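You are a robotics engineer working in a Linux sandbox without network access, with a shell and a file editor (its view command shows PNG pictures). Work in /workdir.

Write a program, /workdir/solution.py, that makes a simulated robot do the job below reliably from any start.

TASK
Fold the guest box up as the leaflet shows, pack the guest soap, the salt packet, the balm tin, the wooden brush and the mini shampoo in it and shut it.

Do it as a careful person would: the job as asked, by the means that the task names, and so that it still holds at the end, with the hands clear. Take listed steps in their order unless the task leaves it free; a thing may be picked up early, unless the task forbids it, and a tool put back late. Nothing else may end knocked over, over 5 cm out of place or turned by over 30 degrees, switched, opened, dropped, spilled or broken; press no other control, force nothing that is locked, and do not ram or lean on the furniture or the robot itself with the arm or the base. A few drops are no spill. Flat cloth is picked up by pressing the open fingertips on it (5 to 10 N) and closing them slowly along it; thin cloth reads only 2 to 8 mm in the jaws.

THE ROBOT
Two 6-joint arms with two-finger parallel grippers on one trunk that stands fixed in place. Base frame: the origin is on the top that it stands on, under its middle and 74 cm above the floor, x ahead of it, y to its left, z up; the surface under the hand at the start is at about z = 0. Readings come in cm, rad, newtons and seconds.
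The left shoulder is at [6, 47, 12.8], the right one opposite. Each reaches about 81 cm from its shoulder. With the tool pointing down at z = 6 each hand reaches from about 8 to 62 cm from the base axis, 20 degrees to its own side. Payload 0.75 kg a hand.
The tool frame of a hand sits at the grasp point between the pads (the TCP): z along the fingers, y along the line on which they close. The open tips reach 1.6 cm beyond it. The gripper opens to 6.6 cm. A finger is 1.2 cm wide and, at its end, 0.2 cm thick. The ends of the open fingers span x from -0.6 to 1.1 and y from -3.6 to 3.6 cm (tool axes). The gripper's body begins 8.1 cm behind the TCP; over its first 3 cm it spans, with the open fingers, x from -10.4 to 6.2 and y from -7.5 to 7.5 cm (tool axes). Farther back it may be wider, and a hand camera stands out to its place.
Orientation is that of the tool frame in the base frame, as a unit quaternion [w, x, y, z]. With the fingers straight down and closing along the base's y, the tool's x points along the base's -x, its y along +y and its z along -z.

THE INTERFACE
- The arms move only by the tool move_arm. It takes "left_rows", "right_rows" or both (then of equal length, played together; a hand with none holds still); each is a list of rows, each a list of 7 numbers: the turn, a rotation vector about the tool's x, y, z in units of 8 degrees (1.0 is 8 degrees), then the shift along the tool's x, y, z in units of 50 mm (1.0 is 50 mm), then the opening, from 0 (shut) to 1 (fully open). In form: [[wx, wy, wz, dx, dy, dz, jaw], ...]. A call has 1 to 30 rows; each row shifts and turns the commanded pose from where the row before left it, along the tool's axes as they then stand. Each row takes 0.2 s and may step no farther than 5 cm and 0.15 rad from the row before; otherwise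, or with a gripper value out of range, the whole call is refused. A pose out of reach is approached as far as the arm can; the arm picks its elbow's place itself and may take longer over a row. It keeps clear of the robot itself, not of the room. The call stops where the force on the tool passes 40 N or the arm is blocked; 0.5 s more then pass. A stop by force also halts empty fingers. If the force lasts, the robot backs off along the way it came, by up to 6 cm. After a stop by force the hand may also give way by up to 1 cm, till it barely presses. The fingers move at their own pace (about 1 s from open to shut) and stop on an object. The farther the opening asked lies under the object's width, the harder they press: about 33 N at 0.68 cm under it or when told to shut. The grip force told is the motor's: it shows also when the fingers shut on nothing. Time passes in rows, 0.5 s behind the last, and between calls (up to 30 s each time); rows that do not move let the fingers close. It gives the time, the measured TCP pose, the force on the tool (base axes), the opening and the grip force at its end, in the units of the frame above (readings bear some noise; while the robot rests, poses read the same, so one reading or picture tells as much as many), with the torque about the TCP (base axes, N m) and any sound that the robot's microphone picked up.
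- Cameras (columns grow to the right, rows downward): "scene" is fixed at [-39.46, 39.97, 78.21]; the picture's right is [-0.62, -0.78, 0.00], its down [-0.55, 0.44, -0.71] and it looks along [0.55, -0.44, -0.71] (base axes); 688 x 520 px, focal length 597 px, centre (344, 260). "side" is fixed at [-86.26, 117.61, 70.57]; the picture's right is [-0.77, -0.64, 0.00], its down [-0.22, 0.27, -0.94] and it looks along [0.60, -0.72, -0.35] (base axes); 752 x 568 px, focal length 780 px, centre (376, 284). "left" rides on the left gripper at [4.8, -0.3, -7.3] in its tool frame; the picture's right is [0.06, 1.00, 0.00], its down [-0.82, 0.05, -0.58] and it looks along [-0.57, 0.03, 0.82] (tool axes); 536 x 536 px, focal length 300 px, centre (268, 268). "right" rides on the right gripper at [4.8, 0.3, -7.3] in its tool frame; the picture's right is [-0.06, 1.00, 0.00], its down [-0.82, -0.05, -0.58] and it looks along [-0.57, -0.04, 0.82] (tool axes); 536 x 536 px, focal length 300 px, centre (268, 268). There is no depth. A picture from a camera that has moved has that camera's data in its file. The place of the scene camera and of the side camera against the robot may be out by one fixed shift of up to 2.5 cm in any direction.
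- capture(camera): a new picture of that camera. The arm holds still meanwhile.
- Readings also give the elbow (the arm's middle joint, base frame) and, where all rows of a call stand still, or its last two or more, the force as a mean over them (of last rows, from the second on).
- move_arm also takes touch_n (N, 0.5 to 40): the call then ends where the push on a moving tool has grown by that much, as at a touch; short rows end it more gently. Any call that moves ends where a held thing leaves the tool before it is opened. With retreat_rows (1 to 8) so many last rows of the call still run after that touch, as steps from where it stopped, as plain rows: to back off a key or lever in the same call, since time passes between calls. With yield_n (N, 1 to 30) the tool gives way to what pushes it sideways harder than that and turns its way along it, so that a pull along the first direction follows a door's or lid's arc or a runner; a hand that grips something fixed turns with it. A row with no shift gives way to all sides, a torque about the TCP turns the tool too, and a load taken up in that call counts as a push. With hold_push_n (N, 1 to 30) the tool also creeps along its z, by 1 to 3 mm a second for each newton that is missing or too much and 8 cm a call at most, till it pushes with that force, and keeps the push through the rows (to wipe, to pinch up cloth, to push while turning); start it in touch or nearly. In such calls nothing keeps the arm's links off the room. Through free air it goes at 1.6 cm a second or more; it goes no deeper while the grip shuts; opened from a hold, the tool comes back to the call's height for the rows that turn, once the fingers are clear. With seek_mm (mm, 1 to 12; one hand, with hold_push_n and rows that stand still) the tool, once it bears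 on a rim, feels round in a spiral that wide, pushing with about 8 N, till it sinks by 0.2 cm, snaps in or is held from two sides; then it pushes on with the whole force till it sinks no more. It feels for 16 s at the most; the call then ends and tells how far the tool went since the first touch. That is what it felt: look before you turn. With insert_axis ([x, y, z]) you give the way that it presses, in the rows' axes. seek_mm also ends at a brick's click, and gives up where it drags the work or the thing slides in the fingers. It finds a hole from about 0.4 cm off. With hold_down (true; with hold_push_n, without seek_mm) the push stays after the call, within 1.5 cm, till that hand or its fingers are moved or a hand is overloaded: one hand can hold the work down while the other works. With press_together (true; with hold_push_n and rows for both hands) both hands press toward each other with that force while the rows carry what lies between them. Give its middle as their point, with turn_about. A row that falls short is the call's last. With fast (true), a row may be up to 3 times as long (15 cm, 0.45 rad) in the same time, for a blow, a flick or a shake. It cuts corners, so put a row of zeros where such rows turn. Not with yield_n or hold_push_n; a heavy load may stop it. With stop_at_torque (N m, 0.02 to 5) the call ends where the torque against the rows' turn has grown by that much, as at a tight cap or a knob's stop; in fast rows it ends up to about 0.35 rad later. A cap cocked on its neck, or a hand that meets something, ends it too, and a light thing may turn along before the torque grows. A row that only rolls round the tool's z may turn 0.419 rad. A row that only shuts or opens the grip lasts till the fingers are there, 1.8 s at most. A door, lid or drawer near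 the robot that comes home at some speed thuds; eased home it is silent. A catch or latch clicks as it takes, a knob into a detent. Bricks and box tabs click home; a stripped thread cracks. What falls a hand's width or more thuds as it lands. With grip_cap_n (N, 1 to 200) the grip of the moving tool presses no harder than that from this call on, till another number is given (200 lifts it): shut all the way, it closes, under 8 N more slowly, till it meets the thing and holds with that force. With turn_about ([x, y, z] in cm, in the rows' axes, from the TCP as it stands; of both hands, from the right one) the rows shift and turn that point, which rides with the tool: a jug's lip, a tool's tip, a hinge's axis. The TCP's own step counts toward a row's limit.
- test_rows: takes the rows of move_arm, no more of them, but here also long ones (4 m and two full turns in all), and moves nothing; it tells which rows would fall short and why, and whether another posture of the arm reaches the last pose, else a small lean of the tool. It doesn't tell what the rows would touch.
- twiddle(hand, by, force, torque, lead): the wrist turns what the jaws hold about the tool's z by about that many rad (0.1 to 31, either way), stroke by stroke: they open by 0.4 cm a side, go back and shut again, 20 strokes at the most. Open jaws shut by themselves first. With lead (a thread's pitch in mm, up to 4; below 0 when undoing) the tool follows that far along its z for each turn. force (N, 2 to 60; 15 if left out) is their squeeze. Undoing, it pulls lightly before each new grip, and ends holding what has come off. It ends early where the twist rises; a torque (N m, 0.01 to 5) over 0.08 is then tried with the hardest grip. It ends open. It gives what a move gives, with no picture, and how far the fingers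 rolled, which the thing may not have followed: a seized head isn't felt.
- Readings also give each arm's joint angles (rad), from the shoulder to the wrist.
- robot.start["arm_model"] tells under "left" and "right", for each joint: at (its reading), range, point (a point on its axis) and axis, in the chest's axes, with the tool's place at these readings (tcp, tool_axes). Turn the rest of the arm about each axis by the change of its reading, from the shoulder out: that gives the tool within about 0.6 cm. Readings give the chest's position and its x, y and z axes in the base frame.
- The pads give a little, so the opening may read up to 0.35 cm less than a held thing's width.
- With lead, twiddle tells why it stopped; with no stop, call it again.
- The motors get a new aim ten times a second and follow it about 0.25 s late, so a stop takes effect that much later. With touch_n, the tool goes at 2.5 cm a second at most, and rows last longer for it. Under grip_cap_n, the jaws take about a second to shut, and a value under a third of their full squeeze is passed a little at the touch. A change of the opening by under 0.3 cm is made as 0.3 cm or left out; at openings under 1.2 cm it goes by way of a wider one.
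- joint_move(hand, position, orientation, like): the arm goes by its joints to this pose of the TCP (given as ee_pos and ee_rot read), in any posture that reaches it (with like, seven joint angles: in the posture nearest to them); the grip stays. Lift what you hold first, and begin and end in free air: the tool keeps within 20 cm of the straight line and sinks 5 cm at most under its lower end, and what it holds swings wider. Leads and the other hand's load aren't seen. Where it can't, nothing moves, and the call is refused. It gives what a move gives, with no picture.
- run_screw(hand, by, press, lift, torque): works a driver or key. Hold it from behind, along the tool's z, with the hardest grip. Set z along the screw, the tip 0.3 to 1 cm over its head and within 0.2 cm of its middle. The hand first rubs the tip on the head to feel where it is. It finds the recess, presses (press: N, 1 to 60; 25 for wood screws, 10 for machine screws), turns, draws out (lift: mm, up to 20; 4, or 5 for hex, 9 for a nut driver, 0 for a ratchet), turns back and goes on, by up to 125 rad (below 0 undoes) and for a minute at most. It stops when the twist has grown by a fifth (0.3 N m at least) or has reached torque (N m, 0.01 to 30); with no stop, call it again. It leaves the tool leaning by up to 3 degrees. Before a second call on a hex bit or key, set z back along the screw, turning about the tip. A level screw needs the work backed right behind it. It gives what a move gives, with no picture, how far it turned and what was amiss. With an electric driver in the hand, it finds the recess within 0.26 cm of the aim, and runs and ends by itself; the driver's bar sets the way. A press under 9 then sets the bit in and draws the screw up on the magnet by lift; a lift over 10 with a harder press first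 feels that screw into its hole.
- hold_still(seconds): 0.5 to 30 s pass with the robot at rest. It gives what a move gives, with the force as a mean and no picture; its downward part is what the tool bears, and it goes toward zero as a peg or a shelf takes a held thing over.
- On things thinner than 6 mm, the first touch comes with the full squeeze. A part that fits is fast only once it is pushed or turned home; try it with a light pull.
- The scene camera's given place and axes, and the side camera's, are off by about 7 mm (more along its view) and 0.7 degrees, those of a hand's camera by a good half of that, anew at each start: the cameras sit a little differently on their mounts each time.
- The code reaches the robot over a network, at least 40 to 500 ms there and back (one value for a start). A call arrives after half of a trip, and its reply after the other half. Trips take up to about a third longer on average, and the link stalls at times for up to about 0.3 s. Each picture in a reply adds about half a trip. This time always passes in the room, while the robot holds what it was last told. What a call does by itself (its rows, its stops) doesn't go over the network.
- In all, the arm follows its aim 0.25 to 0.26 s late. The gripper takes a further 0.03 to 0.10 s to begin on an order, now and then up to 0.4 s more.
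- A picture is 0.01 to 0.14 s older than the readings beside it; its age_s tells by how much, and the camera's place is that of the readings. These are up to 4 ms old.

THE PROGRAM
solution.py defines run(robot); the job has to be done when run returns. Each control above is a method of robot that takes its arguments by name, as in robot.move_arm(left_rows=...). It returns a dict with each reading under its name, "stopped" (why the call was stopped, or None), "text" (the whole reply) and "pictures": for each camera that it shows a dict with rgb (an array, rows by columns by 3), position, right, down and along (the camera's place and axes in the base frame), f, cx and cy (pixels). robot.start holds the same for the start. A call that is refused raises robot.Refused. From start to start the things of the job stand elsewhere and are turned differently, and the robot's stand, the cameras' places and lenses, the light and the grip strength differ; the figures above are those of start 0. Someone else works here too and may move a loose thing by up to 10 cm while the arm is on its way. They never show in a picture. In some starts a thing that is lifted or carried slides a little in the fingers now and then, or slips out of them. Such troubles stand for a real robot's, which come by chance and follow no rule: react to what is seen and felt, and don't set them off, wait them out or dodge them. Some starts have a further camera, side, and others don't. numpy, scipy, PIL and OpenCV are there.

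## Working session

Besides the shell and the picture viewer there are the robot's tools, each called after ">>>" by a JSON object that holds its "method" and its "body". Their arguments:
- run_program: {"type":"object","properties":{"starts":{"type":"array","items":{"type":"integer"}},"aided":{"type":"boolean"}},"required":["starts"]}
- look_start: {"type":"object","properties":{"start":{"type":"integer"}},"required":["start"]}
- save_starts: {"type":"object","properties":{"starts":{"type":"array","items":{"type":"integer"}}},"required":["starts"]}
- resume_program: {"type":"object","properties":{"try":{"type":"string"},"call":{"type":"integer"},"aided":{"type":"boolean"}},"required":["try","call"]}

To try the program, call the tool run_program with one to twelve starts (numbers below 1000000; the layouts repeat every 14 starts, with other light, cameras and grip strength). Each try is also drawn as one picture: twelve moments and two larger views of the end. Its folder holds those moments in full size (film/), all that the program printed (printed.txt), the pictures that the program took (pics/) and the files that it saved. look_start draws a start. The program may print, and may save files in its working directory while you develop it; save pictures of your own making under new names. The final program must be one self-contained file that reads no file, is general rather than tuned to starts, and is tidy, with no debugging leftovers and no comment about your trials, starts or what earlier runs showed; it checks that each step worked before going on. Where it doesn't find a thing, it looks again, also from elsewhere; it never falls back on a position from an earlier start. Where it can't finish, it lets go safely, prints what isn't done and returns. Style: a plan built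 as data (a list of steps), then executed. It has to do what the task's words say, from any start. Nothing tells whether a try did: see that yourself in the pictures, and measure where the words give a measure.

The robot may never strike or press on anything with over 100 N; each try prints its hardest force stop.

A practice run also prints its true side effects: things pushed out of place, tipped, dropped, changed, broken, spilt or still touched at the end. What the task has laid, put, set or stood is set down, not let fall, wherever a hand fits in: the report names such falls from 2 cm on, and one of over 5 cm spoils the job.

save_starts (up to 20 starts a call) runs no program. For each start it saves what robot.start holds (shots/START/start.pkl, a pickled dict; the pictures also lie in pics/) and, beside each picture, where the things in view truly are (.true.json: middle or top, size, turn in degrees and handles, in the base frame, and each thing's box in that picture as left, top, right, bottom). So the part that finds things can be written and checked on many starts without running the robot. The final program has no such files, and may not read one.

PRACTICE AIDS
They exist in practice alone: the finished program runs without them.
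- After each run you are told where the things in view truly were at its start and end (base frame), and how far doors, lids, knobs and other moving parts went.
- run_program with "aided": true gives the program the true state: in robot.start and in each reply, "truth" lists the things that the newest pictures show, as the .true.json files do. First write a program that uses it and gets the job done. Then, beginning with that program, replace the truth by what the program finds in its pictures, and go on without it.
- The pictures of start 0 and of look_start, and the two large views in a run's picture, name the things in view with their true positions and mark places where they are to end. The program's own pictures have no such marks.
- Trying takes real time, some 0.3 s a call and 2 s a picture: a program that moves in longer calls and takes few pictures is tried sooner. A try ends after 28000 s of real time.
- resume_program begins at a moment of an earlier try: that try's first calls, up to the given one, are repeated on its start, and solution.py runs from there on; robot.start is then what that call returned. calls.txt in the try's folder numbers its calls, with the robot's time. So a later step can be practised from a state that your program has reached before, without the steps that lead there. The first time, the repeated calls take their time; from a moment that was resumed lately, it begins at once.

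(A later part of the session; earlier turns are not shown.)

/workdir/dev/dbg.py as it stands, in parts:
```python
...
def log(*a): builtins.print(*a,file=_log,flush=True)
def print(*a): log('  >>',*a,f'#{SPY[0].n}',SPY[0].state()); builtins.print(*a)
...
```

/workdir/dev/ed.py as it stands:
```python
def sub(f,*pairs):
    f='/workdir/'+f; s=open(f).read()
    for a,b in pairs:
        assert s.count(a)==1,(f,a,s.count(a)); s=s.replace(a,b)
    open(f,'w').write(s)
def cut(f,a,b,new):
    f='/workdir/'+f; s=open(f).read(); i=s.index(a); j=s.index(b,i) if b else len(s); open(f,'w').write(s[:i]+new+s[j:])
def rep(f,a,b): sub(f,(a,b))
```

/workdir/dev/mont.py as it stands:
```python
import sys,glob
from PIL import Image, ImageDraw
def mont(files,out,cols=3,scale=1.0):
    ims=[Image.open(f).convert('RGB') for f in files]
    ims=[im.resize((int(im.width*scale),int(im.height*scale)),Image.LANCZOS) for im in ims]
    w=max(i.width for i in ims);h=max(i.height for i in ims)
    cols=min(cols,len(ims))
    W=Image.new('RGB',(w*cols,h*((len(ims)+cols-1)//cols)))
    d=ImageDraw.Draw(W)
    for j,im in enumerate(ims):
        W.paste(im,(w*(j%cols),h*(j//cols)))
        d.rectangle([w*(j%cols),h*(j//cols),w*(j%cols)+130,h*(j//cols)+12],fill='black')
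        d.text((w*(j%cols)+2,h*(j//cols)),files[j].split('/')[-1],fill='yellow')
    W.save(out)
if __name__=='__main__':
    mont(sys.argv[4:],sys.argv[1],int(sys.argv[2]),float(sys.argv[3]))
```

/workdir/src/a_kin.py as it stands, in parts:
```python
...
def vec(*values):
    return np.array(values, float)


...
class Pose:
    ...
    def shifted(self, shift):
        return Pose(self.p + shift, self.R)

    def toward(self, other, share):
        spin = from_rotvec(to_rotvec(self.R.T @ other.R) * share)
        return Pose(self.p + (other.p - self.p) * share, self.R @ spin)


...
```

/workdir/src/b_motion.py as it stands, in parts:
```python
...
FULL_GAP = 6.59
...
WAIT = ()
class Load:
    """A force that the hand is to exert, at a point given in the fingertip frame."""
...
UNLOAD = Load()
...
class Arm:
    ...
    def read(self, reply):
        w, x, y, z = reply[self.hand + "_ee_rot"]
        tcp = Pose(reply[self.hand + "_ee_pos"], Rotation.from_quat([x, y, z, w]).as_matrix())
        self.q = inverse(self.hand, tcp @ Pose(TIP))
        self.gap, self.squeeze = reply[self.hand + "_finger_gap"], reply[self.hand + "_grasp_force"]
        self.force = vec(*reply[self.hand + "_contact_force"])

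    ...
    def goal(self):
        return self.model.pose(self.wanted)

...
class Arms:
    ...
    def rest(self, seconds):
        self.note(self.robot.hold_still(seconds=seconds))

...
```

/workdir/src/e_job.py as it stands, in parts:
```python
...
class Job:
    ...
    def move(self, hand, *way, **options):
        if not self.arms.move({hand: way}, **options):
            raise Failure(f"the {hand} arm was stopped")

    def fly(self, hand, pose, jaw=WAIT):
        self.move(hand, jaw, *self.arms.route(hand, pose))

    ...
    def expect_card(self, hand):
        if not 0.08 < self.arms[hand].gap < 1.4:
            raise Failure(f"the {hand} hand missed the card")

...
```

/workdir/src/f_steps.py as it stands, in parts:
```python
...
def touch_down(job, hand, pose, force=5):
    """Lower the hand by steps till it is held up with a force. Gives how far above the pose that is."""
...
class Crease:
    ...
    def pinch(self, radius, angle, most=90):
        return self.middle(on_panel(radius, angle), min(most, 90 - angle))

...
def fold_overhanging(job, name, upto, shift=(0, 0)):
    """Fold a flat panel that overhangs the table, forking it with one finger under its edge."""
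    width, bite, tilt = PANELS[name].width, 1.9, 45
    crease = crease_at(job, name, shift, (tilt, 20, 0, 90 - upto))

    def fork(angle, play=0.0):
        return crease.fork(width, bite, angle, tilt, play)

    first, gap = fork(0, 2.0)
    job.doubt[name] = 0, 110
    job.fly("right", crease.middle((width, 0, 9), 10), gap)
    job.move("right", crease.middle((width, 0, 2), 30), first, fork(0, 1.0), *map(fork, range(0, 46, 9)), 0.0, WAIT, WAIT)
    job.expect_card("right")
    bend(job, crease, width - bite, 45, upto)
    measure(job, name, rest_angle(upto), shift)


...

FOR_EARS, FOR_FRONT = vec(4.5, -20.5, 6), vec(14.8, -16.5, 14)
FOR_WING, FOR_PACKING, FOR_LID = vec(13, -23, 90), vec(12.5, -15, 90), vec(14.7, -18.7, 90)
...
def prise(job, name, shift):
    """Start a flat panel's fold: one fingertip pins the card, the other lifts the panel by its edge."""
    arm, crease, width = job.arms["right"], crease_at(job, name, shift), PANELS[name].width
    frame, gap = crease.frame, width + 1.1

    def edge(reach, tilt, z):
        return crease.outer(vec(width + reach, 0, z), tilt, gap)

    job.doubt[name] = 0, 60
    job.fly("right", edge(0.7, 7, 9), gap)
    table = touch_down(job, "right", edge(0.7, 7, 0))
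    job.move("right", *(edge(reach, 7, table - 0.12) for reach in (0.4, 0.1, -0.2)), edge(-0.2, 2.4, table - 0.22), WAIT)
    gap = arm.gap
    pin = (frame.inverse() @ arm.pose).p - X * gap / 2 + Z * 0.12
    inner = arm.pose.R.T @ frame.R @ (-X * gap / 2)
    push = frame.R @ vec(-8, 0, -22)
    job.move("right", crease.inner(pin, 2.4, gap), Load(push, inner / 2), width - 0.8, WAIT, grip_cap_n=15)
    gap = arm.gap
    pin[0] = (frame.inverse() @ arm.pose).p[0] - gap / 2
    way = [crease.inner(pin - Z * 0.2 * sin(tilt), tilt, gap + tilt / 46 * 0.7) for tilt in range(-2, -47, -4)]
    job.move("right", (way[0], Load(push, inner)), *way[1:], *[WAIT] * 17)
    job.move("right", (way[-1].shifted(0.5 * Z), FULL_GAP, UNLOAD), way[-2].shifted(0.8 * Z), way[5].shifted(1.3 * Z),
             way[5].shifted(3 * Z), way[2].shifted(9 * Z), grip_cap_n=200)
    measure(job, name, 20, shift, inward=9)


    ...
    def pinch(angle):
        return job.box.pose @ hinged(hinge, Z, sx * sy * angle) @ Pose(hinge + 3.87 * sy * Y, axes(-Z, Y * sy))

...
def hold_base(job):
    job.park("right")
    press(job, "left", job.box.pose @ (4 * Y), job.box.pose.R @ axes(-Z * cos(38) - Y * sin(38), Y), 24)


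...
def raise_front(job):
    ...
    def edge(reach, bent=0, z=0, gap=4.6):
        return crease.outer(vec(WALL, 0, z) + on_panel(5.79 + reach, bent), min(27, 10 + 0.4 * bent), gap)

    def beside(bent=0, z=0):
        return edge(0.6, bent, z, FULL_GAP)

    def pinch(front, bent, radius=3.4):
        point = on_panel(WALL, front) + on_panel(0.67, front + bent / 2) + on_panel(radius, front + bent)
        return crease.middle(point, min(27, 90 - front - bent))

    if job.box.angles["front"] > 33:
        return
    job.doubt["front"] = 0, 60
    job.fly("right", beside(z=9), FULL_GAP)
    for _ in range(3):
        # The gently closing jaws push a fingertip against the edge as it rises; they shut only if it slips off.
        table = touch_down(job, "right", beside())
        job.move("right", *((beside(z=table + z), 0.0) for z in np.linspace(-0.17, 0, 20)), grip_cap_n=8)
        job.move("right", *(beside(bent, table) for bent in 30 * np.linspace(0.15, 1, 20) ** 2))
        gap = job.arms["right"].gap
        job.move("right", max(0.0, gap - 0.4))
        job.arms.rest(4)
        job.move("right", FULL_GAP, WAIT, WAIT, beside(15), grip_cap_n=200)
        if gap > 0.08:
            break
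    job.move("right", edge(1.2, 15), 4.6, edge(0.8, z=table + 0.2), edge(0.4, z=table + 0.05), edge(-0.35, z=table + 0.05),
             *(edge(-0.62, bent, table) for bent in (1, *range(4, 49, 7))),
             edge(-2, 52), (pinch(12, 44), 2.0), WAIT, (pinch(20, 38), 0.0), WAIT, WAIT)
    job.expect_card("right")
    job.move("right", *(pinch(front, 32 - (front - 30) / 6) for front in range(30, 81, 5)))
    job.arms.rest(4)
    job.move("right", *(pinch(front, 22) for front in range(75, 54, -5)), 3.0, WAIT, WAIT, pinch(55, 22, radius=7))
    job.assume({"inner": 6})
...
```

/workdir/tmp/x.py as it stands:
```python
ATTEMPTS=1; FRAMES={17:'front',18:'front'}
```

```bash
cd /workdir && cut -c1-160 runs/122_start33/log.txt
```

```text
  #198 r at 8.4 1.4 9.7 err -0.1 -0.1 0.2 F 1 -0 2 gap 6.61 0 | 13.6 -17.0 14.6 LBE=91 LS=89 RBE=90 RFE=88 RS=88
  #199 r at 8.3 1.6 1.4 err -0.2 0.1 0.1 F -1 -1 2 gap 6.61 0 | 13.6 -17.0 14.6 
  #200 r at 8.3 1.6 1.0 err -0.1 0.1 0.1 F 0 -0 2 gap 6.61 0 | 13.6 -17.0 14.6 
  #201 r at 8.4 1.5 0.8 err -0.1 -0.0 0.1 F 0 0 2 gap 6.61 0 | 13.6 -17.0 14.6 
  #202 r at 8.4 1.5 0.5 err -0.1 0.0 0.1 F -1 0 2 gap 6.61 0 | 13.6 -17.0 14.6 
  #203 r at 8.4 1.5 0.4 err -0.1 0.0 0.2 F 1 -4 15 gap 6.58 0 | 13.6 -17.0 14.6 
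  #204 r at 9.2 1.4 0.2 err 0.7 -0.1 -0.2 F 14 0 -3 gap 3.56 7 | 13.6 -17.0 14.4 
  #205 r at 8.6 1.5 3.7 err 0.8 0.0 -0.6 F 10 4 -16 gap 3.11 8 | 13.6 -17.0 14.6 FW=8 IW=10 WT=11
  #206 r at 8.6 1.5 3.7 err 0.8 0.0 -0.6 F 10 2 -15 gap 3.11 7 | 13.6 -17.0 14.7 
  #208 r at 8.3 1.7 2.7 err -0.0 0.2 0.1 F 1 -0 1 gap 6.61 0 | 13.6 -16.9 14.7 FW=1 IW=-0 WT=-1
  #209 r at 7.3 1.6 4.9 err -0.0 0.1 -0.2 F -0 1 -3 gap 0.0 17 | 13.6 -16.9 14.7 IW=1 WT=1
  >> roll the front wall over the ears and lock it: the right hand missed the card #209 | 13.6 -16.9 14.7 
  >> Not done: roll the front wall over the ears and lock it; fold the lid's right wing; fold the lid's left wing and its flap; tow the box to where both hands 
  #210 l at -13.3 -0.1 0.7 err -0.1 -0.1 0.2 F -4 0 0 gap 0.0 16 | 13.6 -17.0 14.7 
  #211 l at -16.4 0.1 9.4 err -0.2 0.1 -0.0 F -1 1 -2 gap 1.51 0 | 13.6 -17.0 14.7 LFE=88
  #213 r at 7.3 1.7 5.0 err -0.0 0.2 -0.1 F 0 2 -2 gap 0.0 16 | 13.6 -17.0 14.7 
  #214 r at 9.6 1.4 14.4 err 0.0 -0.1 -0.2 F -0 2 -1 gap 1.51 0 | 13.6 -17.0 14.7 
END 646
```

```bash
cd /workdir && python3 - <<'E'
exec(open('/workdir/dev/ed.py').read())
rep('src/f_steps.py','''for bent in 30 * np.linspace(0.15, 1, 20) ** 2))
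        gap = job.arms["right"].gap
        job.move("right", max(0.0, gap - 0.4))
        job.arms.rest(4)
        job.move("right", FULL_GAP, WAIT, WAIT, beside(15), grip_cap_n=200)
        if gap > 0.08:
''','''for bent in 42 * np.linspace(0.13, 1, 24) ** 2))
        lifted = job.arms["right"].gap > 0.08
        job.arms.rest(4)
        job.move("right", WAIT)
        job.move("right", FULL_GAP, WAIT, WAIT, beside(30), beside(15), grip_cap_n=200)
        if lifted:
''')
E
dev/mk 114_start33:17 --last 17 --loud 17 -x tmp/x.py
```

```text
resume 114_start33 call 195 [594.8]
```

>>> {"method": "resume_program", "body": {"try": "114_start33", "call": 195, "aided": true}}

```text
start 33: the program ran to its end; ended at 643 s after 20 calls; force stops 0; side effects: none; picture: runs/123_start33/film.png
truly, at the start (base frame, cm): guest box middle [6.8, -19.9, 0.2], turned 14.0 degrees; guest soap middle [27.7, -55.0, 1.1], turned 61.0 degrees; guest box inside top [6.7, -19.7, 0.3], turned 14.0 degrees; salt packet middle [14.6, 19.5, 1.1], turned -40.0 degrees; balm tin middle [19.8, -44.6, 1.0], turned 18.0 degrees; wooden brush middle [37.0, 6.2, 1.1], turned 43.0 degrees; mini shampoo middle [31.3, 27.0, 1.1], turned -160.0 degrees; pocket tissue pack middle [54.0, 37.0, 5.3], turned -98.0 degrees; guest box leaflet middle [48.5, -20.8, 13.3], turned -88.0 degrees; guest box right front ear middle [21.6, -28.3, 0.2], turned to -0.0 degrees (shut 90.0, open 0.0); bath salts jar middle [55.0, -54.0, 5.5], turned -90.0 degrees; guest box inner wall middle [11.1, -37.1, 0.2], turned to -0.0 degrees (shut 90.0, open 0.0); guest box wall top middle [10.4, -34.3, 0.2], turned to -0.0 degrees (shut 90.0, open 0.0); guest box front wall middle [9.7, -31.4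, 0.2], turned to -0.0 degrees (shut 90.0, open 0.0); guest box right side middle [18.7, -16.9, 0.2], turned to 0.0 degrees (shut 90.0, open 0.0); bubble bath bottle middle [56.0, -64.0, 11.5], turned -104.0 degrees
truly, at the end (base frame, cm): guest box middle [13.6, -17.0, 0.2], turned 15.0 degrees; guest soap middle [27.7, -55.0, 1.1], turned 61.0 degrees; guest box inside top [13.6, -16.8, 0.3], turned 15.0 degrees; salt packet middle [15.0, 19.7, 1.1], turned -46.0 degrees; balm tin middle [19.8, -44.6, 1.0], turned 18.0 degrees; wooden brush middle [37.0, 6.2, 1.1], turned 43.0 degrees; mini shampoo middle [31.3, 27.0, 1.1], turned -160.0 degrees; guest box right back ear middle [18.0, -6.7, 2.9], turned to 90.3 degrees (shut 90.0, open 0.0); guest box left back ear middle [4.8, -10.2, 2.9], turned to 91.2 degrees (shut 90.0, open 0.0); guest box back wall middle [10.6, -5.5, 0.2], turned to 0.1 degrees (shut 90.0, open 0.0); guest box right side middle [23.0, -14.5, 2.8], turned to 88.4 degrees (shut 90.0, open 0.0); guest box left side middle [4.2, -19.4, 2.8], turned to 88.6 degrees (shut 90.0, open 0.0); guest box inner wall middle [18.1, -34.2, 0.4], turned to 1.0 degrees (shut 90.0, open 0.0); guest box wall top middle [17.3, -31.3, 0.2], turned to 1.2 degrees (shut 90.0, open 0.0); guest box right front ear middle [22.4, -23.9, 2.9], turned to 87.9 degrees (shut 90.0, open 0.0); guest box front wall middle [16.6, -28.4, 0.2], turned to 0.7 degrees (shut 90.0, open 0.0)
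truly, parts that move: guest box right front ear turns from 90 (shut) to 0 (open) degrees: -0 at the start, -0 to 88 on the way, 87.9 at the end; guest box inner wall turns from 90 (shut) to 0 (open) degrees: -0 at the start, -0.8 to 1 on the way, 1 at the end; guest box wall top turns from 90 (shut) to 0 (open) degrees: -0 at the start, -0.7 to 1.2 on the way, 1.2 at the end; guest box front wall turns from 90 (shut) to 0 (open) degrees: -0 at the start, -0 to 0.8 on the way, 0.7 at the end; guest box right side turns from 90 (shut) to 0 (open) degrees: 0 at the start, 0 to 88.5 on the way, 88.4 at the end; guest box back wall turns from 90 (shut) to 0 (open) degrees: 0.1 at the start, 0.1 to 0.2 on the way, 0.1 at the end; guest box right back ear turns from 90 (shut) to 0 (open) degrees: 90.4 at the start, 90.3 to 90.4 on the way, 90.3 at the end; guest box left back ear turns from 90 (shut) to 0 (open) degrees: 91.2 at the start, 91.2 to 91.2 on the way, 91.2 at the end
roll the front wall over the ears and lock it: the right hand missed the card
Not done: roll the front wall over the ears and lock it; fold the lid's right wing; fold the lid's left wing and its flap; tow the box to where both hands reach in; pack the guest soap; pack the salt packet; pack the balm tin; pack the wooden brush; pack the mini shampoo; tow the box to where the lid can swing; shut the lid; press the front wall home and draw back
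```

```bash
cd /workdir && cut -c1-160 runs/123_start33/log.txt | tail -n +6
```

```text
  #203 r at 8.4 1.5 0.4 err -0.1 0.0 0.2 F 1 -4 16 gap 6.58 0 | 13.6 -17.0 14.6 
  #204 r at 9.2 1.4 0.2 err 0.8 -0.1 -0.2 F 14 -0 -2 gap 3.47 8 | 13.6 -17.0 14.4 
  #205 r at 7.1 1.6 5.7 err 0.0 0.1 0.0 F -0 1 -2 gap 0.76 0 | 13.6 -17.0 14.7 
  #207 r at 7.1 1.7 5.8 err -0.0 0.2 0.2 F -1 1 -1 gap 0.0 0 | 13.6 -17.0 14.7 
  #208 r at 8.4 1.6 2.6 err 0.1 0.1 0.0 F 1 -0 2 gap 6.61 0 | 13.6 -17.0 14.6 
  #209 r at 7.3 1.6 4.9 err 0.0 0.1 -0.2 F -0 2 -3 gap 0.0 16 | 13.6 -17.0 14.7 
  >> roll the front wall over the ears and lock it: the right hand missed the card #209 | 13.6 -17.0 14.7 
  >> Not done: roll the front wall over the ears and lock it; fold the lid's right wing; fold the lid's left wing and its flap; tow the box to where both hands 
  #210 l at -13.3 -0.1 0.7 err -0.1 -0.1 0.2 F -2 0 -0 gap 0.0 17 | 13.6 -17.0 14.6 
  #211 l at -16.4 0.0 9.4 err -0.2 0.0 0.0 F 0 0 -2 gap 1.51 0 | 13.6 -17.0 14.6 LFE=88
  #213 r at 7.3 1.7 5.1 err -0.0 0.2 -0.0 F 0 1 -2 gap 0.0 15 | 13.6 -17.0 14.6 
  #214 r at 9.6 1.5 14.3 err 0.0 -0.0 -0.2 F -0 0 -2 gap 1.51 0 | 13.6 -17.0 14.6 
END 643
```

```bash
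cd /workdir && ls runs/119_start33/*.png runs/114_start33/c2[0-4]*; python3 dev/mont.py tmp/m.png 3 1 runs/114_start33/c232_right.png runs/114_start33/c194_right.png runs/118_start33/c210_right.png 2>&1 | tail -1
```

```text
runs/114_start33/c230_scene.png
runs/114_start33/c232_right.png
runs/114_start33/c233_scene.png
runs/119_start33/c231_right.png
runs/119_start33/c232_scene.png
runs/119_start33/c252_right.png
runs/119_start33/c253_scene.png
runs/119_start33/film.png
FileNotFoundError: [Errno 2] No such file or directory: 'runs/114_start33/c194_right.png'
```

```bash
cd /workdir && python3 - <<'E'
from PIL import Image
a=Image.open('runs/114_start33/c232_right.png'); b=Image.open('runs/119_start33/c231_right.png'); c=Image.open('runs/114_start33/c230_scene.png')
print(c.size)
c=c.crop((380,130,600,350)).resize((536,536),Image.LANCZOS).point(lambda v:int(255*(v/255)**0.5))
m=Image.new('RGB',(1608,536)); [m.paste(i,(536*k,0)) for k,i in enumerate((a,b,c))]; m.save('tmp/m.png')
E
```

```text
(688, 520)
```

View /workdir/tmp/m.png

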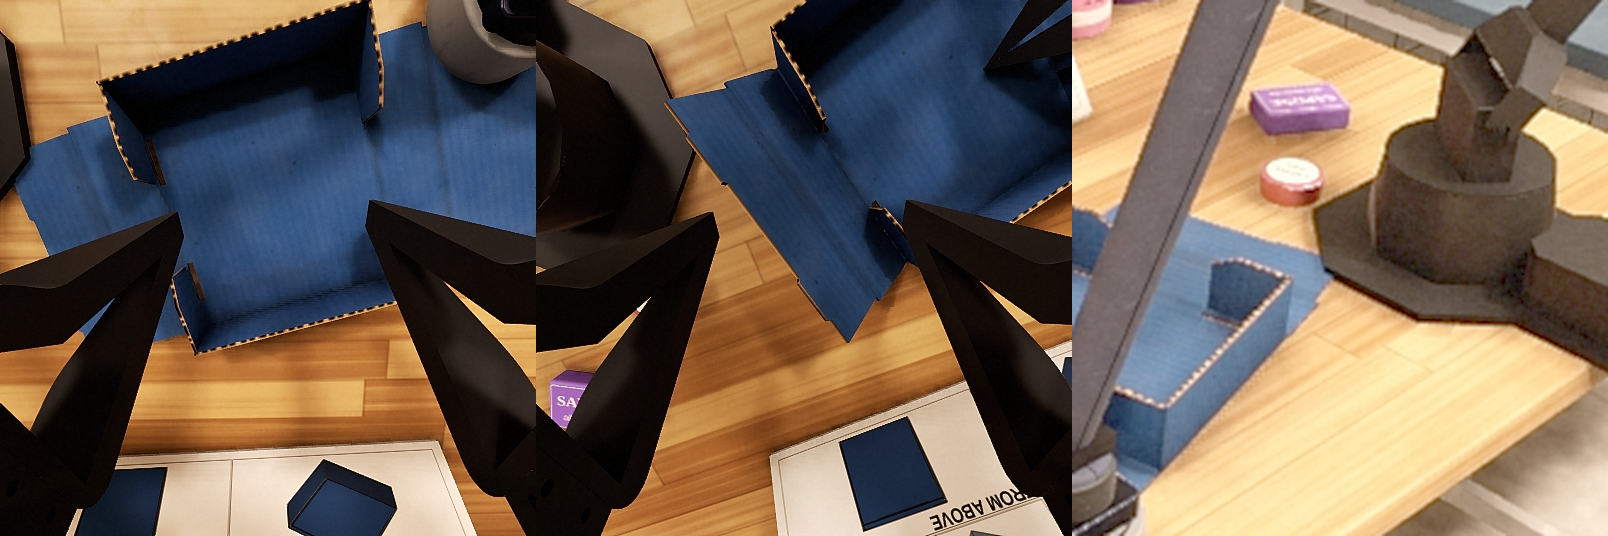

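```bash
cd /workdir && cat > tmp/a.py <<'E'
import pickle,glob,re,json,numpy as np
out=[]
for d in sorted(glob.glob('/workdir/runs/1[01][0-9]_*')):
    try: lg=open(d+'/log.txt').read()
    except: continue
    a=re.search(r'^16 #(\d+) hold_base.*\| (\S+) (\S+) (\S+)',lg,re.M); b=re.search(r'^17 #(\d+) raise.*\| (\S+) (\S+) (\S+)',lg,re.M)
    if not a: continue
    x,y,t=map(float,a.groups()[1:]); c=x+1j*y+(-9.08-20.25j)*np.exp(1j*np.radians(t))-(6-47j)
    out.append((round(abs(c),1),d[-11:],'%.1f %.1f'%(c.real,c.imag),b and int(b[1])-int(a[1]),b and round(float(b[4])-t,1)))
for o in sorted(out): print(*o)
for s in range(14):
    T={}
    for f in glob.glob(f'/workdir/shots/{s}/pics/*.true.json'):
        d=json.load(open(f)); d=d if isinstance(d,list) else d.get('things',d)
        for t in d: T[t['name']]=t
    print(s,[(n[-7:],t['centre'][:2])+((t['yaw'],) if 'leaf' in n else ()) for n,t in T.items() if 'leaflet' in n or n in ('guest soap','balm tin','salt packet','wooden brush','mini shampoo') and t['centre'][0]<38 and -43<t['centre'][1]<25])
E
python3 tmp/a.py
```

```text
8.5 /103_start5 3.7 7.6 14 1.0
8.7 106_start15 3.5 8.0 14 0.4
8.9 114_start33 3.9 8.0 166 3.5
9.1 /101_start9 4.5 7.9 -30 0.7
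9.3 111_start32 4.5 8.1 49 0.8
9.3 114_start52 4.3 8.2 31 0.0
9.4 106_start21 4.8 8.1 68 2.0
9.4 106_start23 4.2 8.4 None None
9.4 111_start38 4.4 8.3 50 2.5
9.4 112_start39 3.9 8.5 None None
9.4 113_start39 3.9 8.5 22 0.4
9.4 114_start43 4.0 8.5 16 1.2
9.4 114_start46 4.8 8.1 15 3.2
9.5 111_start39 3.9 8.6 49 0.2
9.5 114_start53 3.8 8.7 15 0.3
9.6 109_start26 4.9 8.3 51 1.4
9.7 107_start21 4.3 8.7 20 0.2
9.7 114_start37 4.6 8.6 16 -0.2
9.8 106_start17 5.0 8.5 15 0.1
9.8 111_start28 5.2 8.3 53 0.4
9.8 111_start36 4.8 8.6 55 -0.5
9.9 111_start34 5.0 8.5 19 0.4
9.9 114_start41 5.1 8.4 16 -0.1
9.9 114_start42 4.5 8.8 16 0.4
9.9 114_start50 4.6 8.8 17 0.1
10.0 114_start40 5.2 8.6 16 0.4
10.1 114_start35 5.1 8.7 26 0.3
10.2 114_start30 5.3 8.7 64 0.4
10.9 /102_start3 5.9 9.2 -26 0.3
0 [('alm tin', [25.6, -33.0]), ('leaflet', [38.9, -0.6], -77.0)]
1 [('n brush', [24.3, 2.1]), ('shampoo', [20.7, 12.3])]
2 [('shampoo', [7.3, 18.3]), ('leaflet', [40.2, 0.5], -94.0)]
3 [('st soap', [29.5, -39.2]), ('leaflet', [42.9, -9.6], -96.0)]
4 [('n brush', [12.7, 21.6]), ('shampoo', [32.8, 18.1]), ('leaflet', [40.3, -11.9], -87.0)]
5 [(' packet', [14.6, 19.5]), ('n brush', [37.0, 6.3]), ('leaflet', [48.5, -20.8], -88.0)]
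6 [(' packet', [30.5, 15.5]), ('alm tin', [24.2, -42.0]), ('leaflet', [45.9, -4.0], -89.0)]
7 [('alm tin', [28.7, -36.0]), ('leaflet', [46.2, -1.3], -82.0)]
8 [('n brush', [33.6, 18.9]), ('leaflet', [48.9, -8.4], -86.0)]
9 [(' packet', [35.2, 16.9]), ('shampoo', [25.4, 15.0]), ('leaflet', [43.6, -11.8], -84.0)]
10 [(' packet', [25.9, 19.2]), ('alm tin', [31.1, -41.9]), ('leaflet', [39.3, -14.6], -81.0)]
11 [('leaflet', [47.9, -3.1], -92.0)]
12 [('alm tin', [31.6, -42.5]), ('n brush', [8.0, 21.6]), ('leaflet', [43.2, -8.6], -90.0)]
13 [('n brush', [6.3, 22.9]), ('leaflet', [40.8, -14.0], -88.0)]
```

```bash
cd /workdir && python3 - <<'E'
exec(open('/workdir/dev/ed.py').read())
rep('src/f_steps.py','''        lifted = job.arms["right"].gap > 0.08
        job.arms.rest(4)
        job.move("right", WAIT)
''','''        job.arms.rest(4)
        lifted = job.arms["right"].gap > 0.08
''')
rep('src/f_steps.py','vec(14.8, -16.5, 14)','vec(15.5, -15.5, 18)')
E
dev/mk 114_start33:17:14 --last 20 --loud 17 -x tmp/x.py
```

```text
resume 114_start33 call 195 [594.8]
```

>>> {"method": "resume_program", "body": {"try": "114_start33", "call": 195, "aided": true}}

```text
start 33: the program ran to its end; ended at 764 s after 69 calls; force stops 0; side effects: none; picture: runs/124_start33/film.png
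truly, at the start (base frame, cm): guest box middle [6.8, -19.9, 0.2], turned 14.0 degrees; guest soap middle [27.7, -55.0, 1.1], turned 61.0 degrees; guest box inside top [6.7, -19.7, 0.3], turned 14.0 degrees; salt packet middle [14.6, 19.5, 1.1], turned -40.0 degrees; balm tin middle [19.8, -44.6, 1.0], turned 18.0 degrees; wooden brush middle [37.0, 6.2, 1.1], turned 43.0 degrees; mini shampoo middle [31.3, 27.0, 1.1], turned -160.0 degrees; pocket tissue pack middle [54.0, 37.0, 5.3], turned -98.0 degrees; guest box leaflet middle [48.5, -20.8, 13.3], turned -88.0 degrees; guest box right front ear middle [21.6, -28.3, 0.2], turned to -0.0 degrees (shut 90.0, open 0.0); bath salts jar middle [55.0, -54.0, 5.5], turned -90.0 degrees; guest box inner wall middle [11.1, -37.1, 0.2], turned to -0.0 degrees (shut 90.0, open 0.0); guest box wall top middle [10.4, -34.3, 0.2], turned to -0.0 degrees (shut 90.0, open 0.0); guest box front wall middle [9.7, -31.4, 0.2], turned to -0.0 degrees (shut 90.0, open 0.0); guest box right side middle [18.7, -16.9, 0.2], turned to 0.0 degrees (shut 90.0, open 0.0); bubble bath bottle middle [56.0, -64.0, 11.5], turned -104.0 degrees
truly, at the end (base frame, cm): guest box middle [15.5, -15.4, 0.2], turned 19.0 degrees; guest soap middle [27.7, -55.0, 1.1], turned 61.0 degrees; guest box inside top [15.5, -15.3, 0.3], turned 19.0 degrees; salt packet middle [14.9, 20.6, 1.1], turned -46.0 degrees; balm tin middle [19.8, -44.6, 1.0], turned 18.0 degrees; wooden brush middle [37.0, 6.2, 1.1], turned 43.0 degrees; mini shampoo middle [31.3, 27.0, 1.1], turned -160.0 degrees; guest box wall top middle [18.4, -23.8, 5.5], turned to 87.9 degrees (shut 90.0, open 0.0); guest box front wall middle [18.5, -24.1, 2.8], turned to 89.5 degrees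 (shut 90.0, open 0.0); guest box inner wall middle [18.3, -23.4, 2.9], turned to 91.3 degrees (shut 90.0, open 0.0); guest box right front ear middle [24.8, -21.6, 2.8], turned to 89.6 degrees (shut 90.0, open 0.0); guest box left front ear middle [12.0, -26.0, 2.8], turned to 89.6 degrees (shut 90.0, open 0.0); guest box right side middle [24.7, -12.3, 2.8], turned to 89.5 degrees (shut 90.0, open 0.0); guest box left side middle [6.4, -18.6, 2.8], turned to 89.2 degrees (shut 90.0, open 0.0); guest box right back ear middle [19.0, -4.9, 2.8], turned to 90.3 degrees (shut 90.0, open 0.0); guest box left back ear middle [6.3, -9.4, 2.8], turned to 91.1 degrees (shut 90.0, open 0.0)
truly, parts that move: guest box right front ear turns from 90 (shut) to 0 (open) degrees: -0 at the start, -0 to 90.1 on the way, 89.6 at the end; guest box inner wall turns from 90 (shut) to 0 (open) degrees: -0 at the start, -0 to 108.5 on the way, 91.3 at the end; guest box wall top turns from 90 (shut) to 0 (open) degrees: -0 at the start, -0 to 97.8 on the way, 87.9 at the end; guest box front wall turns from 90 (shut) to 0 (open) degrees: -0 at the start, -0.1 to 90.5 on the way, 89.5 at the end; guest box right side turns from 90 (shut) to 0 (open) degrees: 0 at the start, 0 to 90 on the way, 89.5 at the end; guest box back wall turns from 90 (shut) to 0 (open) degrees: 0.1 at the start, 0 to 0.6 on the way, 0.1 at the end; guest box right back ear turns from 90 (shut) to 0 (open) degrees: 90.4 at the start, 90.3 to 90.4 on the way, 90.3 at the end; guest box left back ear turns from 90 (shut) to 0 (open) degrees: 91.2 at the start, 91.1 to 91.2 on the way, 91.1 at the end
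```

```bash
cd /workdir && cut -c1-160 runs/124_start33/log.txt
```

```text
14 #200 let_go d 0.03 0.00 0.37 RFE+3 | 13.6 -17.1 14.6 LBE=91 LFE=88 LS=89 RBE=90 RFE=88 RS=88
15 #206 tow_by_sid d 0.03 -0.09 0.44 RFE+3 | 15.5 -15.5 18.6 
16 #213 hold_base d 0.05 -0.04 0.33 RFE+3 | 15.5 -15.6 18.7 
  #214 r at 8.4 1.4 9.9 err -0.0 -0.1 0.3 F 0 -1 1 gap 6.61 0 | 15.5 -15.6 18.7 
  #215 r at 8.4 1.4 1.3 err -0.0 -0.1 0.1 F 1 -0 2 gap 6.61 0 | 15.5 -15.6 18.7 
  #216 r at 8.4 1.3 1.0 err -0.1 -0.2 0.1 F -0 0 2 gap 6.61 0 | 15.5 -15.6 18.7 
  #217 r at 8.3 1.4 0.7 err -0.1 -0.1 0.1 F 0 -0 2 gap 6.61 0 | 15.5 -15.6 18.7 
  #218 r at 8.3 1.5 0.5 err -0.1 -0.0 0.0 F -0 -0 2 gap 6.61 0 | 15.5 -15.6 18.7 
  #219 r at 8.3 1.4 0.5 err -0.1 -0.1 0.2 F 3 -4 19 gap 6.58 0 | 15.5 -15.6 18.7 
  #220 r at 9.2 1.5 0.4 err 0.7 -0.0 -0.1 F 12 0 -2 gap 3.39 6 | 15.4 -15.5 18.6 
  #221 r at 7.2 1.6 5.7 err 0.1 0.1 0.0 F 0 -0 -2 gap 0.39 0 | 15.5 -15.5 18.8 IW=2 WT=15
  #223 r at 8.4 1.6 2.7 err 0.1 0.1 0.1 F 1 0 2 gap 6.61 0 | 15.5 -15.5 18.8 
  #224 r at 8.5 1.6 1.3 err 0.1 0.1 -0.0 F -0 0 2 gap 6.61 0 | 15.5 -15.5 18.8 
  #225 r at 8.5 1.6 0.8 err 0.0 0.1 -0.1 F -1 -1 1 gap 6.61 0 | 15.5 -15.5 18.8 
  #226 r at 8.5 1.6 0.7 err 0.1 0.1 0.0 F 1 1 2 gap 6.61 0 | 15.5 -15.5 18.8 
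  #227 r at 8.5 1.6 0.5 err 0.1 0.1 0.0 F 1 -0 6 gap 6.61 0 | 15.5 -15.5 18.8 
  #228 r at 8.5 1.6 0.5 err 0.1 0.1 0.2 F 3 -2 14 gap 6.58 0 | 15.5 -15.5 18.8 
  #229 r at 8.6 1.4 0.5 err 0.1 -0.1 -0.0 F 2 -3 3 gap 3.08 7 | 15.5 -15.5 18.9 IW=4
  #230 r at 7.0 1.5 5.6 err -0.1 0.0 -0.1 F -5 2 -7 gap 0.34 8 | 15.5 -15.5 18.8 FW=24 IW=8 WT=25
  #232 r at 8.4 1.4 2.6 err 0.1 -0.1 0.0 F 1 -1 1 gap 6.58 0 | 15.5 -15.5 18.9 FW=10 IW=4 WT=18
  #233 r at 7.0 1.3 5.2 err -0.3 -0.2 0.1 F -7 1 -7 gap 0.28 21 | 15.5 -15.5 18.9 FW=22 IW=9 WT=26
  #234 r at 0.3 1.4 9.2 err 0.2 -0.1 -0.1 F 3 -3 -4 gap 0.2 21 | 15.5 -15.5 19.0 FW=75 IW=6 WT=22
  #236 r at 4.9 1.5 11.7 err -0.0 0.0 -0.1 F -1 0 -2 gap 3.0 0 | 15.5 -15.5 19.1 FW=40 IW=5 WT=18
  #237 r at 4.4 0.4 16.1 err 0.0 -0.0 0.1 F 1 -2 -1 gap 6.61 0 | 15.5 -15.4 19.1 
17 #239 raise_fron d 0.05 -0.10 -0.04 RFE+3 | 15.5 -15.4 19.1 
   !! #246 ['heard: click, click']
18 #247 roll_over d 0.06 -0.10 -0.01 FW-42 IW-94 | 15.5 -15.4 19.1 FW=90 IW=100 LFE=90 RFE=90 WT=80
19 #261 lock_front d 0.05 0.07 0.15  | 15.5 -15.4 19.1 IW=91 WT=88
20 #264 let_go d 0.05 0.06 0.17  | 15.5 -15.4 19.1 
```

```bash
cd /workdir && python3 - <<'E'
exec(open('/workdir/dev/ed.py').read())
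cut('src/f_steps.py','''    job.fly("right", beside(z=9), FULL_GAP)''','''    job.expect_card("right")
    job.move("right", *(pinch(front, 32''','''    job.fly("right", beside(z=9), FULL_GAP)
    table = touch_down(job, "right", beside())
    # The gently closing jaws keep a fingertip pressed against the edge while it rises and the card curls.
    job.move("right", *((beside(z=table + z), 0.0) for z in np.linspace(-0.17, 0, 20)),
             *(beside(bent, table) for bent in 38 * np.linspace(0.13, 1, 24) ** 2), grip_cap_n=8)
    job.arms.rest(3)
    job.move("right", FULL_GAP, WAIT, WAIT, beside(30), beside(15), edge(1.2, 15), 4.6, grip_cap_n=200)
    job.move("right", edge(0.8, z=table + 0.2), edge(0.4, z=table + 0.1), edge(-0.35, z=table + 0.1),
             *(edge(-0.62, bent, table) for bent in (1, *range(4, 49, 7))),
             edge(-2, 52), (pinch(12, 44), 2.0), WAIT, (pinch(20, 38), 0.0), WAIT, WAIT)
''')
E
sed -n '/^def raise_front/,/^def roll_over/p' src/f_steps.py
cat > tmp/x.py <<'E'
ATTEMPTS=1; FRAMES={6:'right wall'}
_jm=Job.move
def _m(job,h,*w,**k):
    if len(w)==29:
        for i in range(0,12,2): _jm(job,h,*w[i:i+2])
        w=w[12:]
    _jm(job,h,*w,**k)
Job.move=_m
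E
dev/mk 114_start53:6 --last 6 --loud 6 -x tmp/x.py; grep -h -E "prise|stand both" runs/11[14]_*/log.txt | sed -E 's/.*(prise|stopped).*\|/\1/' | tr '\n' ';'
```

```text
def raise_front(job):
    """Lift the inner wall's edge till it stays off the table, then take it and pull the front wall up by it."""
    crease = Crease(job.box.crease("front", (1.5, 0)), -1)

    def edge(reach, bent=0, z=0, gap=4.6):
        return crease.outer(vec(WALL, 0, z) + on_panel(5.79 + reach, bent), min(27, 10 + 0.4 * bent), gap)

    def beside(bent=0, z=0):
        return edge(0.6, bent, z, FULL_GAP)

    def pinch(front, bent, radius=3.4):
        point = on_panel(WALL, front) + on_panel(0.67, front + bent / 2) + on_panel(radius, front + bent)
        return crease.middle(point, min(27, 90 - front - bent))

    if job.box.angles["front"] > 33:
        return
    job.doubt["front"] = 0, 60
    job.fly("right", beside(z=9), FULL_GAP)
    table = touch_down(job, "right", beside())
    # The gently closing jaws keep a fingertip pressed against the edge while it rises and the card curls.
    job.move("right", *((beside(z=table + z), 0.0) for z in np.linspace(-0.17, 0, 20)),
             *(beside(bent, table) for bent in 38 * np.linspace(0.13, 1, 24) ** 2), grip_cap_n=8)
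    job.arms.rest(3)
    job.move("right", FULL_GAP, WAIT, WAIT, beside(30), beside(15), edge(1.2, 15), 4.6, grip_cap_n=200)
    job.move("right", edge(0.8, z=table + 0.2), edge(0.4, z=table + 0.1), edge(-0.35, z=table + 0.1),
             *(edge(-0.62, bent, table) for bent in (1, *range(4, 49, 7))),
             edge(-2, 52), (pinch(12, 44), 2.0), WAIT, (pinch(20, 38), 0.0), WAIT, WAIT)
    job.expect_card("right")
    job.move("right", *(pinch(front, 32 - (front - 30) / 6) for front in range(30, 81, 5)))
    job.arms.rest(4)
    job.move("right", *(pinch(front, 22) for front in range(75, 54, -5)), 3.0, WAIT, WAIT, pinch(55, 22, radius=7))
    job.assume({"inner": 6})
    if measure(job, "front", 43, inward=-4) < 33:
        raise Failure("the front wall does not come up")


def roll_over(job):
resume 114_start53 call 68 [214.7]
prise 3.0 -20.3 4.1 RS=9;prise 1.5 -20.3 2.0 LS=76 RS=27;prise 0.4 -20.2 0.9 RS=31;prise 4.1 -20.3 6.4 RS=50;prise 3.2 -20.2 5.8 RS=12;stopped 2.4 -20.3 5.3 ;prise 3.0 -20.3 5.3 RS=33;prise 3.5 -20.6 4.4 RS=13;prise 2.1 -20.8 3.5 RS=31;prise 3.6 -19.9 6.0 RS=8;prise 2.0 -20.0 4.1 RS=25;prise 0.7 -20.0 3.5 LS=77 RS=39;prise 3.7 -20.5 3.5 RS=11;prise 2.7 -20.5 2.3 LS=77 RS=31;prise 2.0 -20.6 3.3 RS=49;prise 2.6 -20.5 4.4 RS=15;prise 1.3 -20.5 3.3 RS=32;prise 3.2 -20.0 7.5 RS=9;prise 1.5 -20.3 5.8 RS=25;prise -0.8 -20.4 5.2 LS=76 RS=38;prise 1.9 -20.3 5.3 RS=13;prise 0.7 -20.3 4.0 RS=31;prise 0.1 -20.4 4.1 RS=51;prise 3.4 -20.8 5.2 RS=7;stopped 2.5 -20.8 4.1 ;prise 3.8 -20.9 4.7 RS=31;prise 3.3 -20.9 5.3 RS=49;prise 3.3 -20.6 4.7 RS=8;prise 1.8 -20.7 3.3 RS=27;prise 1.5 -20.7 3.1 RS=49;prise 4.2 -20.7 5.0 RS=7;prise 3.1 -20.7 3.8 RS=25;prise 1.8 -20.7 3.7 LS=77 RS=29;prise 1.4 -20.8 4.1 RS=45;stopped 3.8 -20.5 4.1 ;prise 3.4 -20.3 5.0 RS=28;prise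 2.7 -20.2 5.6 RS=46;prise 3.3 -20.6 3.8 RS=7;prise 1.5 -20.5 1.4 LS=77 RS=26;prise 0.6 -20.5 0.2 RS=44;prise 2.5 -20.5 5.0 RS=16;prise 1.1 -20.6 4.1 RS=33;prise 3.2 -20.0 5.3 RS=11;prise 1.8 -19.9 5.0 RS=30;prise 3.8 -20.8 3.8 RS=9;prise 2.9 -20.8 2.9 RS=28;prise 2.1 -20.8 3.5 RS=47;prise 2.5 -20.5 4.0 RS=8;stopped 1.5 -20.5 3.2 ;stopped 2.7 -19.8 5.2 ;prise 2.5 -20.4 4.9 RS=34;prise 1.7 -20.3 5.2 RS=49;
```

>>> {"method": "resume_program", "body": {"try": "114_start53", "call": 68, "aided": true}}

```text
start 53: the program ran to its end; ended at 284 s after 36 calls; force stops 1, the hardest at 40 N; side effects: none; picture: runs/125_start53/film.png
truly, at the start (base frame, cm): guest box middle [5.6, -18.9, 0.2], turned -25.0 degrees; guest soap middle [42.2, -35.2, 1.1], turned -104.0 degrees; guest box inside top [5.7, -18.7, 0.3], turned -25.0 degrees; salt packet middle [14.6, 26.1, 1.1], turned -5.0 degrees; balm tin middle [27.4, -44.6, 1.0], turned 50.0 degrees; wooden brush middle [1.8, 30.5, 1.1], turned -98.0 degrees; mini shampoo middle [39.2, 26.7, 1.1], turned 140.0 degrees; guest box leaflet middle [47.9, -3.1, 13.3], turned -92.0 degrees; guest box right lid wing middle [25.9, -2.5, 0.2], turned to 0.0 degrees (shut 90.0, open 0.0); guest box lid middle [15.5, 2.0, 0.2], turned to 0.0 degrees (shut 90.0, open 0.0); guest box lid flap middle [20.2, 11.8, 0.2], turned to 0.0 degrees (shut 90.0, open 0.0); guest box right back ear middle [21.8, -13.5, 0.2], turned to 0.0 degrees (shut 90.0, open 0.0); guest box back wall middle [10.7, -8.2, 0.2], turned to -0.0 degrees (shut 90.0, open 0.0); bath salts jar middle [55.0, -54.0, 5.5], turned -90.0 degrees; guest box left lid wing middle [5.5, 7.2, 0.2], turned to 0.0 degrees (shut 90.0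, open 0.0); guest box right side middle [16.8, -24.1, 0.2], turned to 0.0 degrees (shut 90.0, open 0.0)
truly, at the end (base frame, cm): guest box middle [2.3, -20.6, 0.2], turned 4.0 degrees; guest soap middle [42.2, -35.2, 1.1], turned -104.0 degrees; guest box inside top [2.3, -20.5, 0.3], turned 4.0 degrees; salt packet middle [14.6, 26.1, 1.1], turned -5.0 degrees; balm tin middle [27.4, -44.6, 1.0], turned 50.0 degrees; wooden brush middle [1.8, 30.5, 1.1], turned -98.0 degrees; mini shampoo middle [39.2, 26.7, 1.1], turned 140.0 degrees; guest box right side middle [14.6, -19.7, 0.6], turned to 8.7 degrees (shut 90.0, open 0.0); guest box right back ear middle [13.7, -8.0, 0.6], turned to 0.3 degrees (shut 90.0, open 0.0); guest box right front ear middle [15.4, -31.5, 0.6], turned to 0.2 degrees (shut 90.0, open 0.0); guest box back wall middle [1.5, -8.8, 0.2], turned to 0.0 degrees (shut 90.0, open 0.0); guest box front wall middle [3.2, -32.4, 0.2], turned to 0.3 degrees (shut 90.0, open 0.0); guest box wall top middle [3.4, -35.4, 0.2], turned to -0.0 degrees (shut 90.0, open 0.0); guest box left side middle [-7.9, -21.4, 2.8], turned to 77.1 degrees (shut 90.0, open 0.0); guest box inner wall middle [3.6, -38.3, 0.2], turned to -0.0 degrees (shut 90.0, open 0.0); guest box left back ear middle [-8.8, -9.6, 2.7], turned to -0.4 degrees (shut 90.0, open 0.0)
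truly, parts that move: guest box right lid wing turns from 90 (shut) to 0 (open) degrees: 0 at the start, 0 to 0.6 on the way, 0.5 at the end; guest box lid turns from 90 (shut) to 0 (open) degrees: 0 at the start, 0 to 0.1 on the way, -0 at the end; guest box lid flap turns from 90 (shut) to 0 (open) degrees: 0 at the start, 0 to 0 on the way, 0 at the end; guest box right back ear turns from 90 (shut) to 0 (open) degrees: 0 at the start, 0 to 0.3 on the way, 0.3 at the end; guest box back wall turns from 90 (shut) to 0 (open) degrees: -0 at the start, -0.3 to 0.2 on the way, 0 at the end; guest box left lid wing turns from 90 (shut) to 0 (open) degrees: 0 at the start, 0 to 0.2 on the way, 0.2 at the end; guest box right side turns from 90 (shut) to 0 (open) degrees: 0 at the start, 0 to 23.2 on the way, 8.7 at the end; guest box right front ear turns from 90 (shut) to 0 (open) degrees: -0 at the start, -0 to 0.2 on the way, 0.2 at the end
stand both side walls up: the right arm was stopped
Not done: stand both side walls up; fold the ears in; roll the front wall over the ears and lock it; fold the lid's right wing; fold the lid's left wing and its flap; tow the box to where both hands reach in; pack the guest soap; pack the salt packet; pack the balm tin; pack the wooden brush; pack the mini shampoo; tow the box to where the lid can swing; shut the lid; press the front wall home and draw back
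```

```bash
cd /workdir && cut -c1-160 runs/125_start53/log.txt
```

```text
  #71 r at 2.7 0.1 9.4 err -0.1 0.1 -0.0 F 1 3 0 gap 6.58 0 | 3.4 -20.5 5.3 LS=77
  #72 r at 2.8 0.1 1.0 err -0.1 0.1 -0.1 F -1 1 2 gap 6.58 0 | 3.4 -20.5 5.3 
  #73 r at 2.8 0.2 0.6 err -0.0 0.2 -0.1 F -0 2 1 gap 6.58 0 | 3.4 -20.5 5.3 
  #74 r at 2.8 0.1 0.4 err -0.1 0.1 -0.1 F 1 0 2 gap 6.58 0 | 3.4 -20.5 5.3 
  #75 r at 2.7 0.1 0.3 err -0.1 0.1 0.0 F 1 0 9 gap 6.58 0 | 3.4 -20.5 5.3 
  #76 r at 2.1 0.1 0.0 err 0.2 0.1 0.2 F 3 1 4 gap 6.56 0 | 3.4 -20.5 5.3 
  #77 r at 2.0 0.1 0.0 err -0.1 -0.0 0.0 F 7 -0 23 gap 6.48 15 | 3.3 -20.5 5.0 
  #78 r at 1.9 0.1 0.5 err 0.0 -0.0 -0.0 F 9 4 20 gap 6.44 14 | 3.3 -20.5 4.9 RS=10
  #79 r at 1.8 0.1 0.9 err -0.0 -0.0 -0.0 F 9 5 20 gap 6.36 15 | 3.2 -20.5 4.9 RS=20
  #80 r at 0.8 0.0 1.0 err -0.8 -0.1 -0.4 F -1 6 13 gap 4.46 0 | 3.1 -20.6 4.7 RS=4
  #81 r at 0.6 -0.0 1.3 err -0.8 -0.2 -0.5 F 1 4 12 gap 4.4 0 | 3.1 -20.6 4.7 
  #82 r at 0.4 -0.0 1.6 err -0.7 -0.2 -0.5 F 2 3 10 gap 4.4 0 | 3.1 -20.6 4.7 
  #83 r at 0.1 -0.1 1.8 err -0.6 -0.2 -0.6 F 2 4 11 gap 4.38 0 | 3.0 -20.7 4.6 
  #84 r at 0.1 -0.1 1.8 err -0.6 -0.2 -0.6 F 2 3 11 gap 4.38 0 | 3.0 -20.7 4.7 
  #85 r at 1.8 0.1 9.7 err -0.1 -0.1 -0.0 F -0 1 -2 gap 6.58 0 | 3.0 -20.7 4.7 
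  #86 r at -8.5 0.4 16.1 err -0.0 0.1 0.2 F -0 -2 -0 gap 6.58 0 | 3.0 -20.7 4.7 
    prise #88 d -0.07 -0.12 0.21 RS-4 | 3.0 -20.7 4.7 
  #89 r at 2.4 0.0 9.5 err -0.0 0.2 0.1 F 3 2 0 gap 6.58 0 | 3.0 -20.7 4.7 
  #90 r at 2.4 -0.1 1.1 err 0.0 0.0 0.0 F -0 -0 1 gap 6.58 0 | 3.0 -20.7 4.7 
  #91 r at 2.5 -0.0 0.7 err 0.1 0.1 -0.0 F 1 1 2 gap 6.58 0 | 3.0 -20.7 4.7 
  #92 r at 2.4 -0.1 0.5 err 0.0 0.0 -0.0 F 1 0 2 gap 6.58 0 | 3.0 -20.7 4.7 
  #93 r at 2.4 -0.1 0.3 err 0.0 0.0 0.0 F 1 -1 8 gap 6.56 0 | 3.0 -20.7 4.7 
  #94 r at 1.8 -0.0 0.0 err 0.3 0.1 0.2 F 4 1 3 gap 6.56 0 | 2.9 -20.7 4.6 
  #95 r at 1.6 -0.2 0.0 err -0.1 -0.2 0.0 F 8 1 20 gap 5.92 14 | 2.8 -20.7 4.1 
  #96 r at 1.6 -0.2 0.5 err 0.1 -0.2 -0.0 F 9 1 25 gap 5.88 13 | 2.7 -20.7 4.1 RS=14
  #97 r at 1.5 -0.2 0.9 err 0.1 -0.1 -0.0 F 9 -3 26 gap 5.82 15 | 2.7 -20.7 4.3 RS=23
   !! #98 ['stopped in row 2 (right hand): the force on the tool passed its limit at 40 N (the readings are from after the stop); the commanded pose is now the 
  #98 r at 1.4 -0.1 1.4 err 0.0 0.0 0.0 F 3 -1 9 gap 6.5 0 | 2.3 -20.6 4.1 RS=9
  >> stand both side walls up: the right arm was stopped #98 | 2.3 -20.6 4.1 
  >> Not done: stand both side walls up; fold the ears in; roll the front wall over the ears and lock it; fold the lid's right wing; fold the lid's left wing an
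  #99 l at 9.3 50.5 36.9 err 0.1 0.0 0.2 F 1 1 -1 gap 6.6 0 | 2.3 -20.6 4.1 
  #100 l at 9.3 50.5 36.9 err 0.1 0.0 0.2 F 0 1 -0 gap 6.6 0 | 2.3 -20.6 4.1 
  #102 r at 1.3 -0.0 1.3 err -0.1 0.0 -0.1 F -0 0 -1 gap 4.52 0 | 2.3 -20.6 4.1 
  #103 r at -0.4 -0.1 11.2 err -0.0 -0.1 0.2 F 0 1 -2 gap 6.02 0 | 2.3 -20.6 4.1 
END 284
```

```bash
cd /workdir && python3 - <<'E'
exec(open('/workdir/dev/ed.py').read())
rep('src/f_steps.py','''    job.move("right", (way[0], Load(push, inner)), *way[1:], *[WAIT] * 17)
    job.move("right", (way[-1].shifted(0.5 * Z), FULL_GAP, UNLOAD), way[-2].shifted(0.8 * Z), way[5].shifted(1.3 * Z),
             way[5].shifted(3 * Z), way[2].shifted(9 * Z), grip_cap_n=200)
''','''    job.arms.move({"right": [(way[0], Load(push, inner)), *way[1:], *[WAIT] * 17]})
    job.move("right", (arm.goal.shifted(0.5 * Z), FULL_GAP, UNLOAD), arm.goal.toward(way[5], 0.17).shifted(0.8 * Z),
             way[5].shifted(1.3 * Z), way[5].shifted(3 * Z), way[2].shifted(9 * Z), grip_cap_n=200)
''')
E
dev/mk && grep -n "log(\|CAP" src/*.py; cat dev/lg
```

```text
src/d_vision2.py:13:        red, self.light, blue = cv2.split(np.log(colour + 12))
#!/bin/bash
# lg [n folders] [grep pattern]
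cd /workdir; d=$(ls -d runs/*/ | sort -V | tail -${1:-1}); for x in $d; do echo $x; cut -c1-240 $x/log.txt | grep -E "${2:-.}"; done
```

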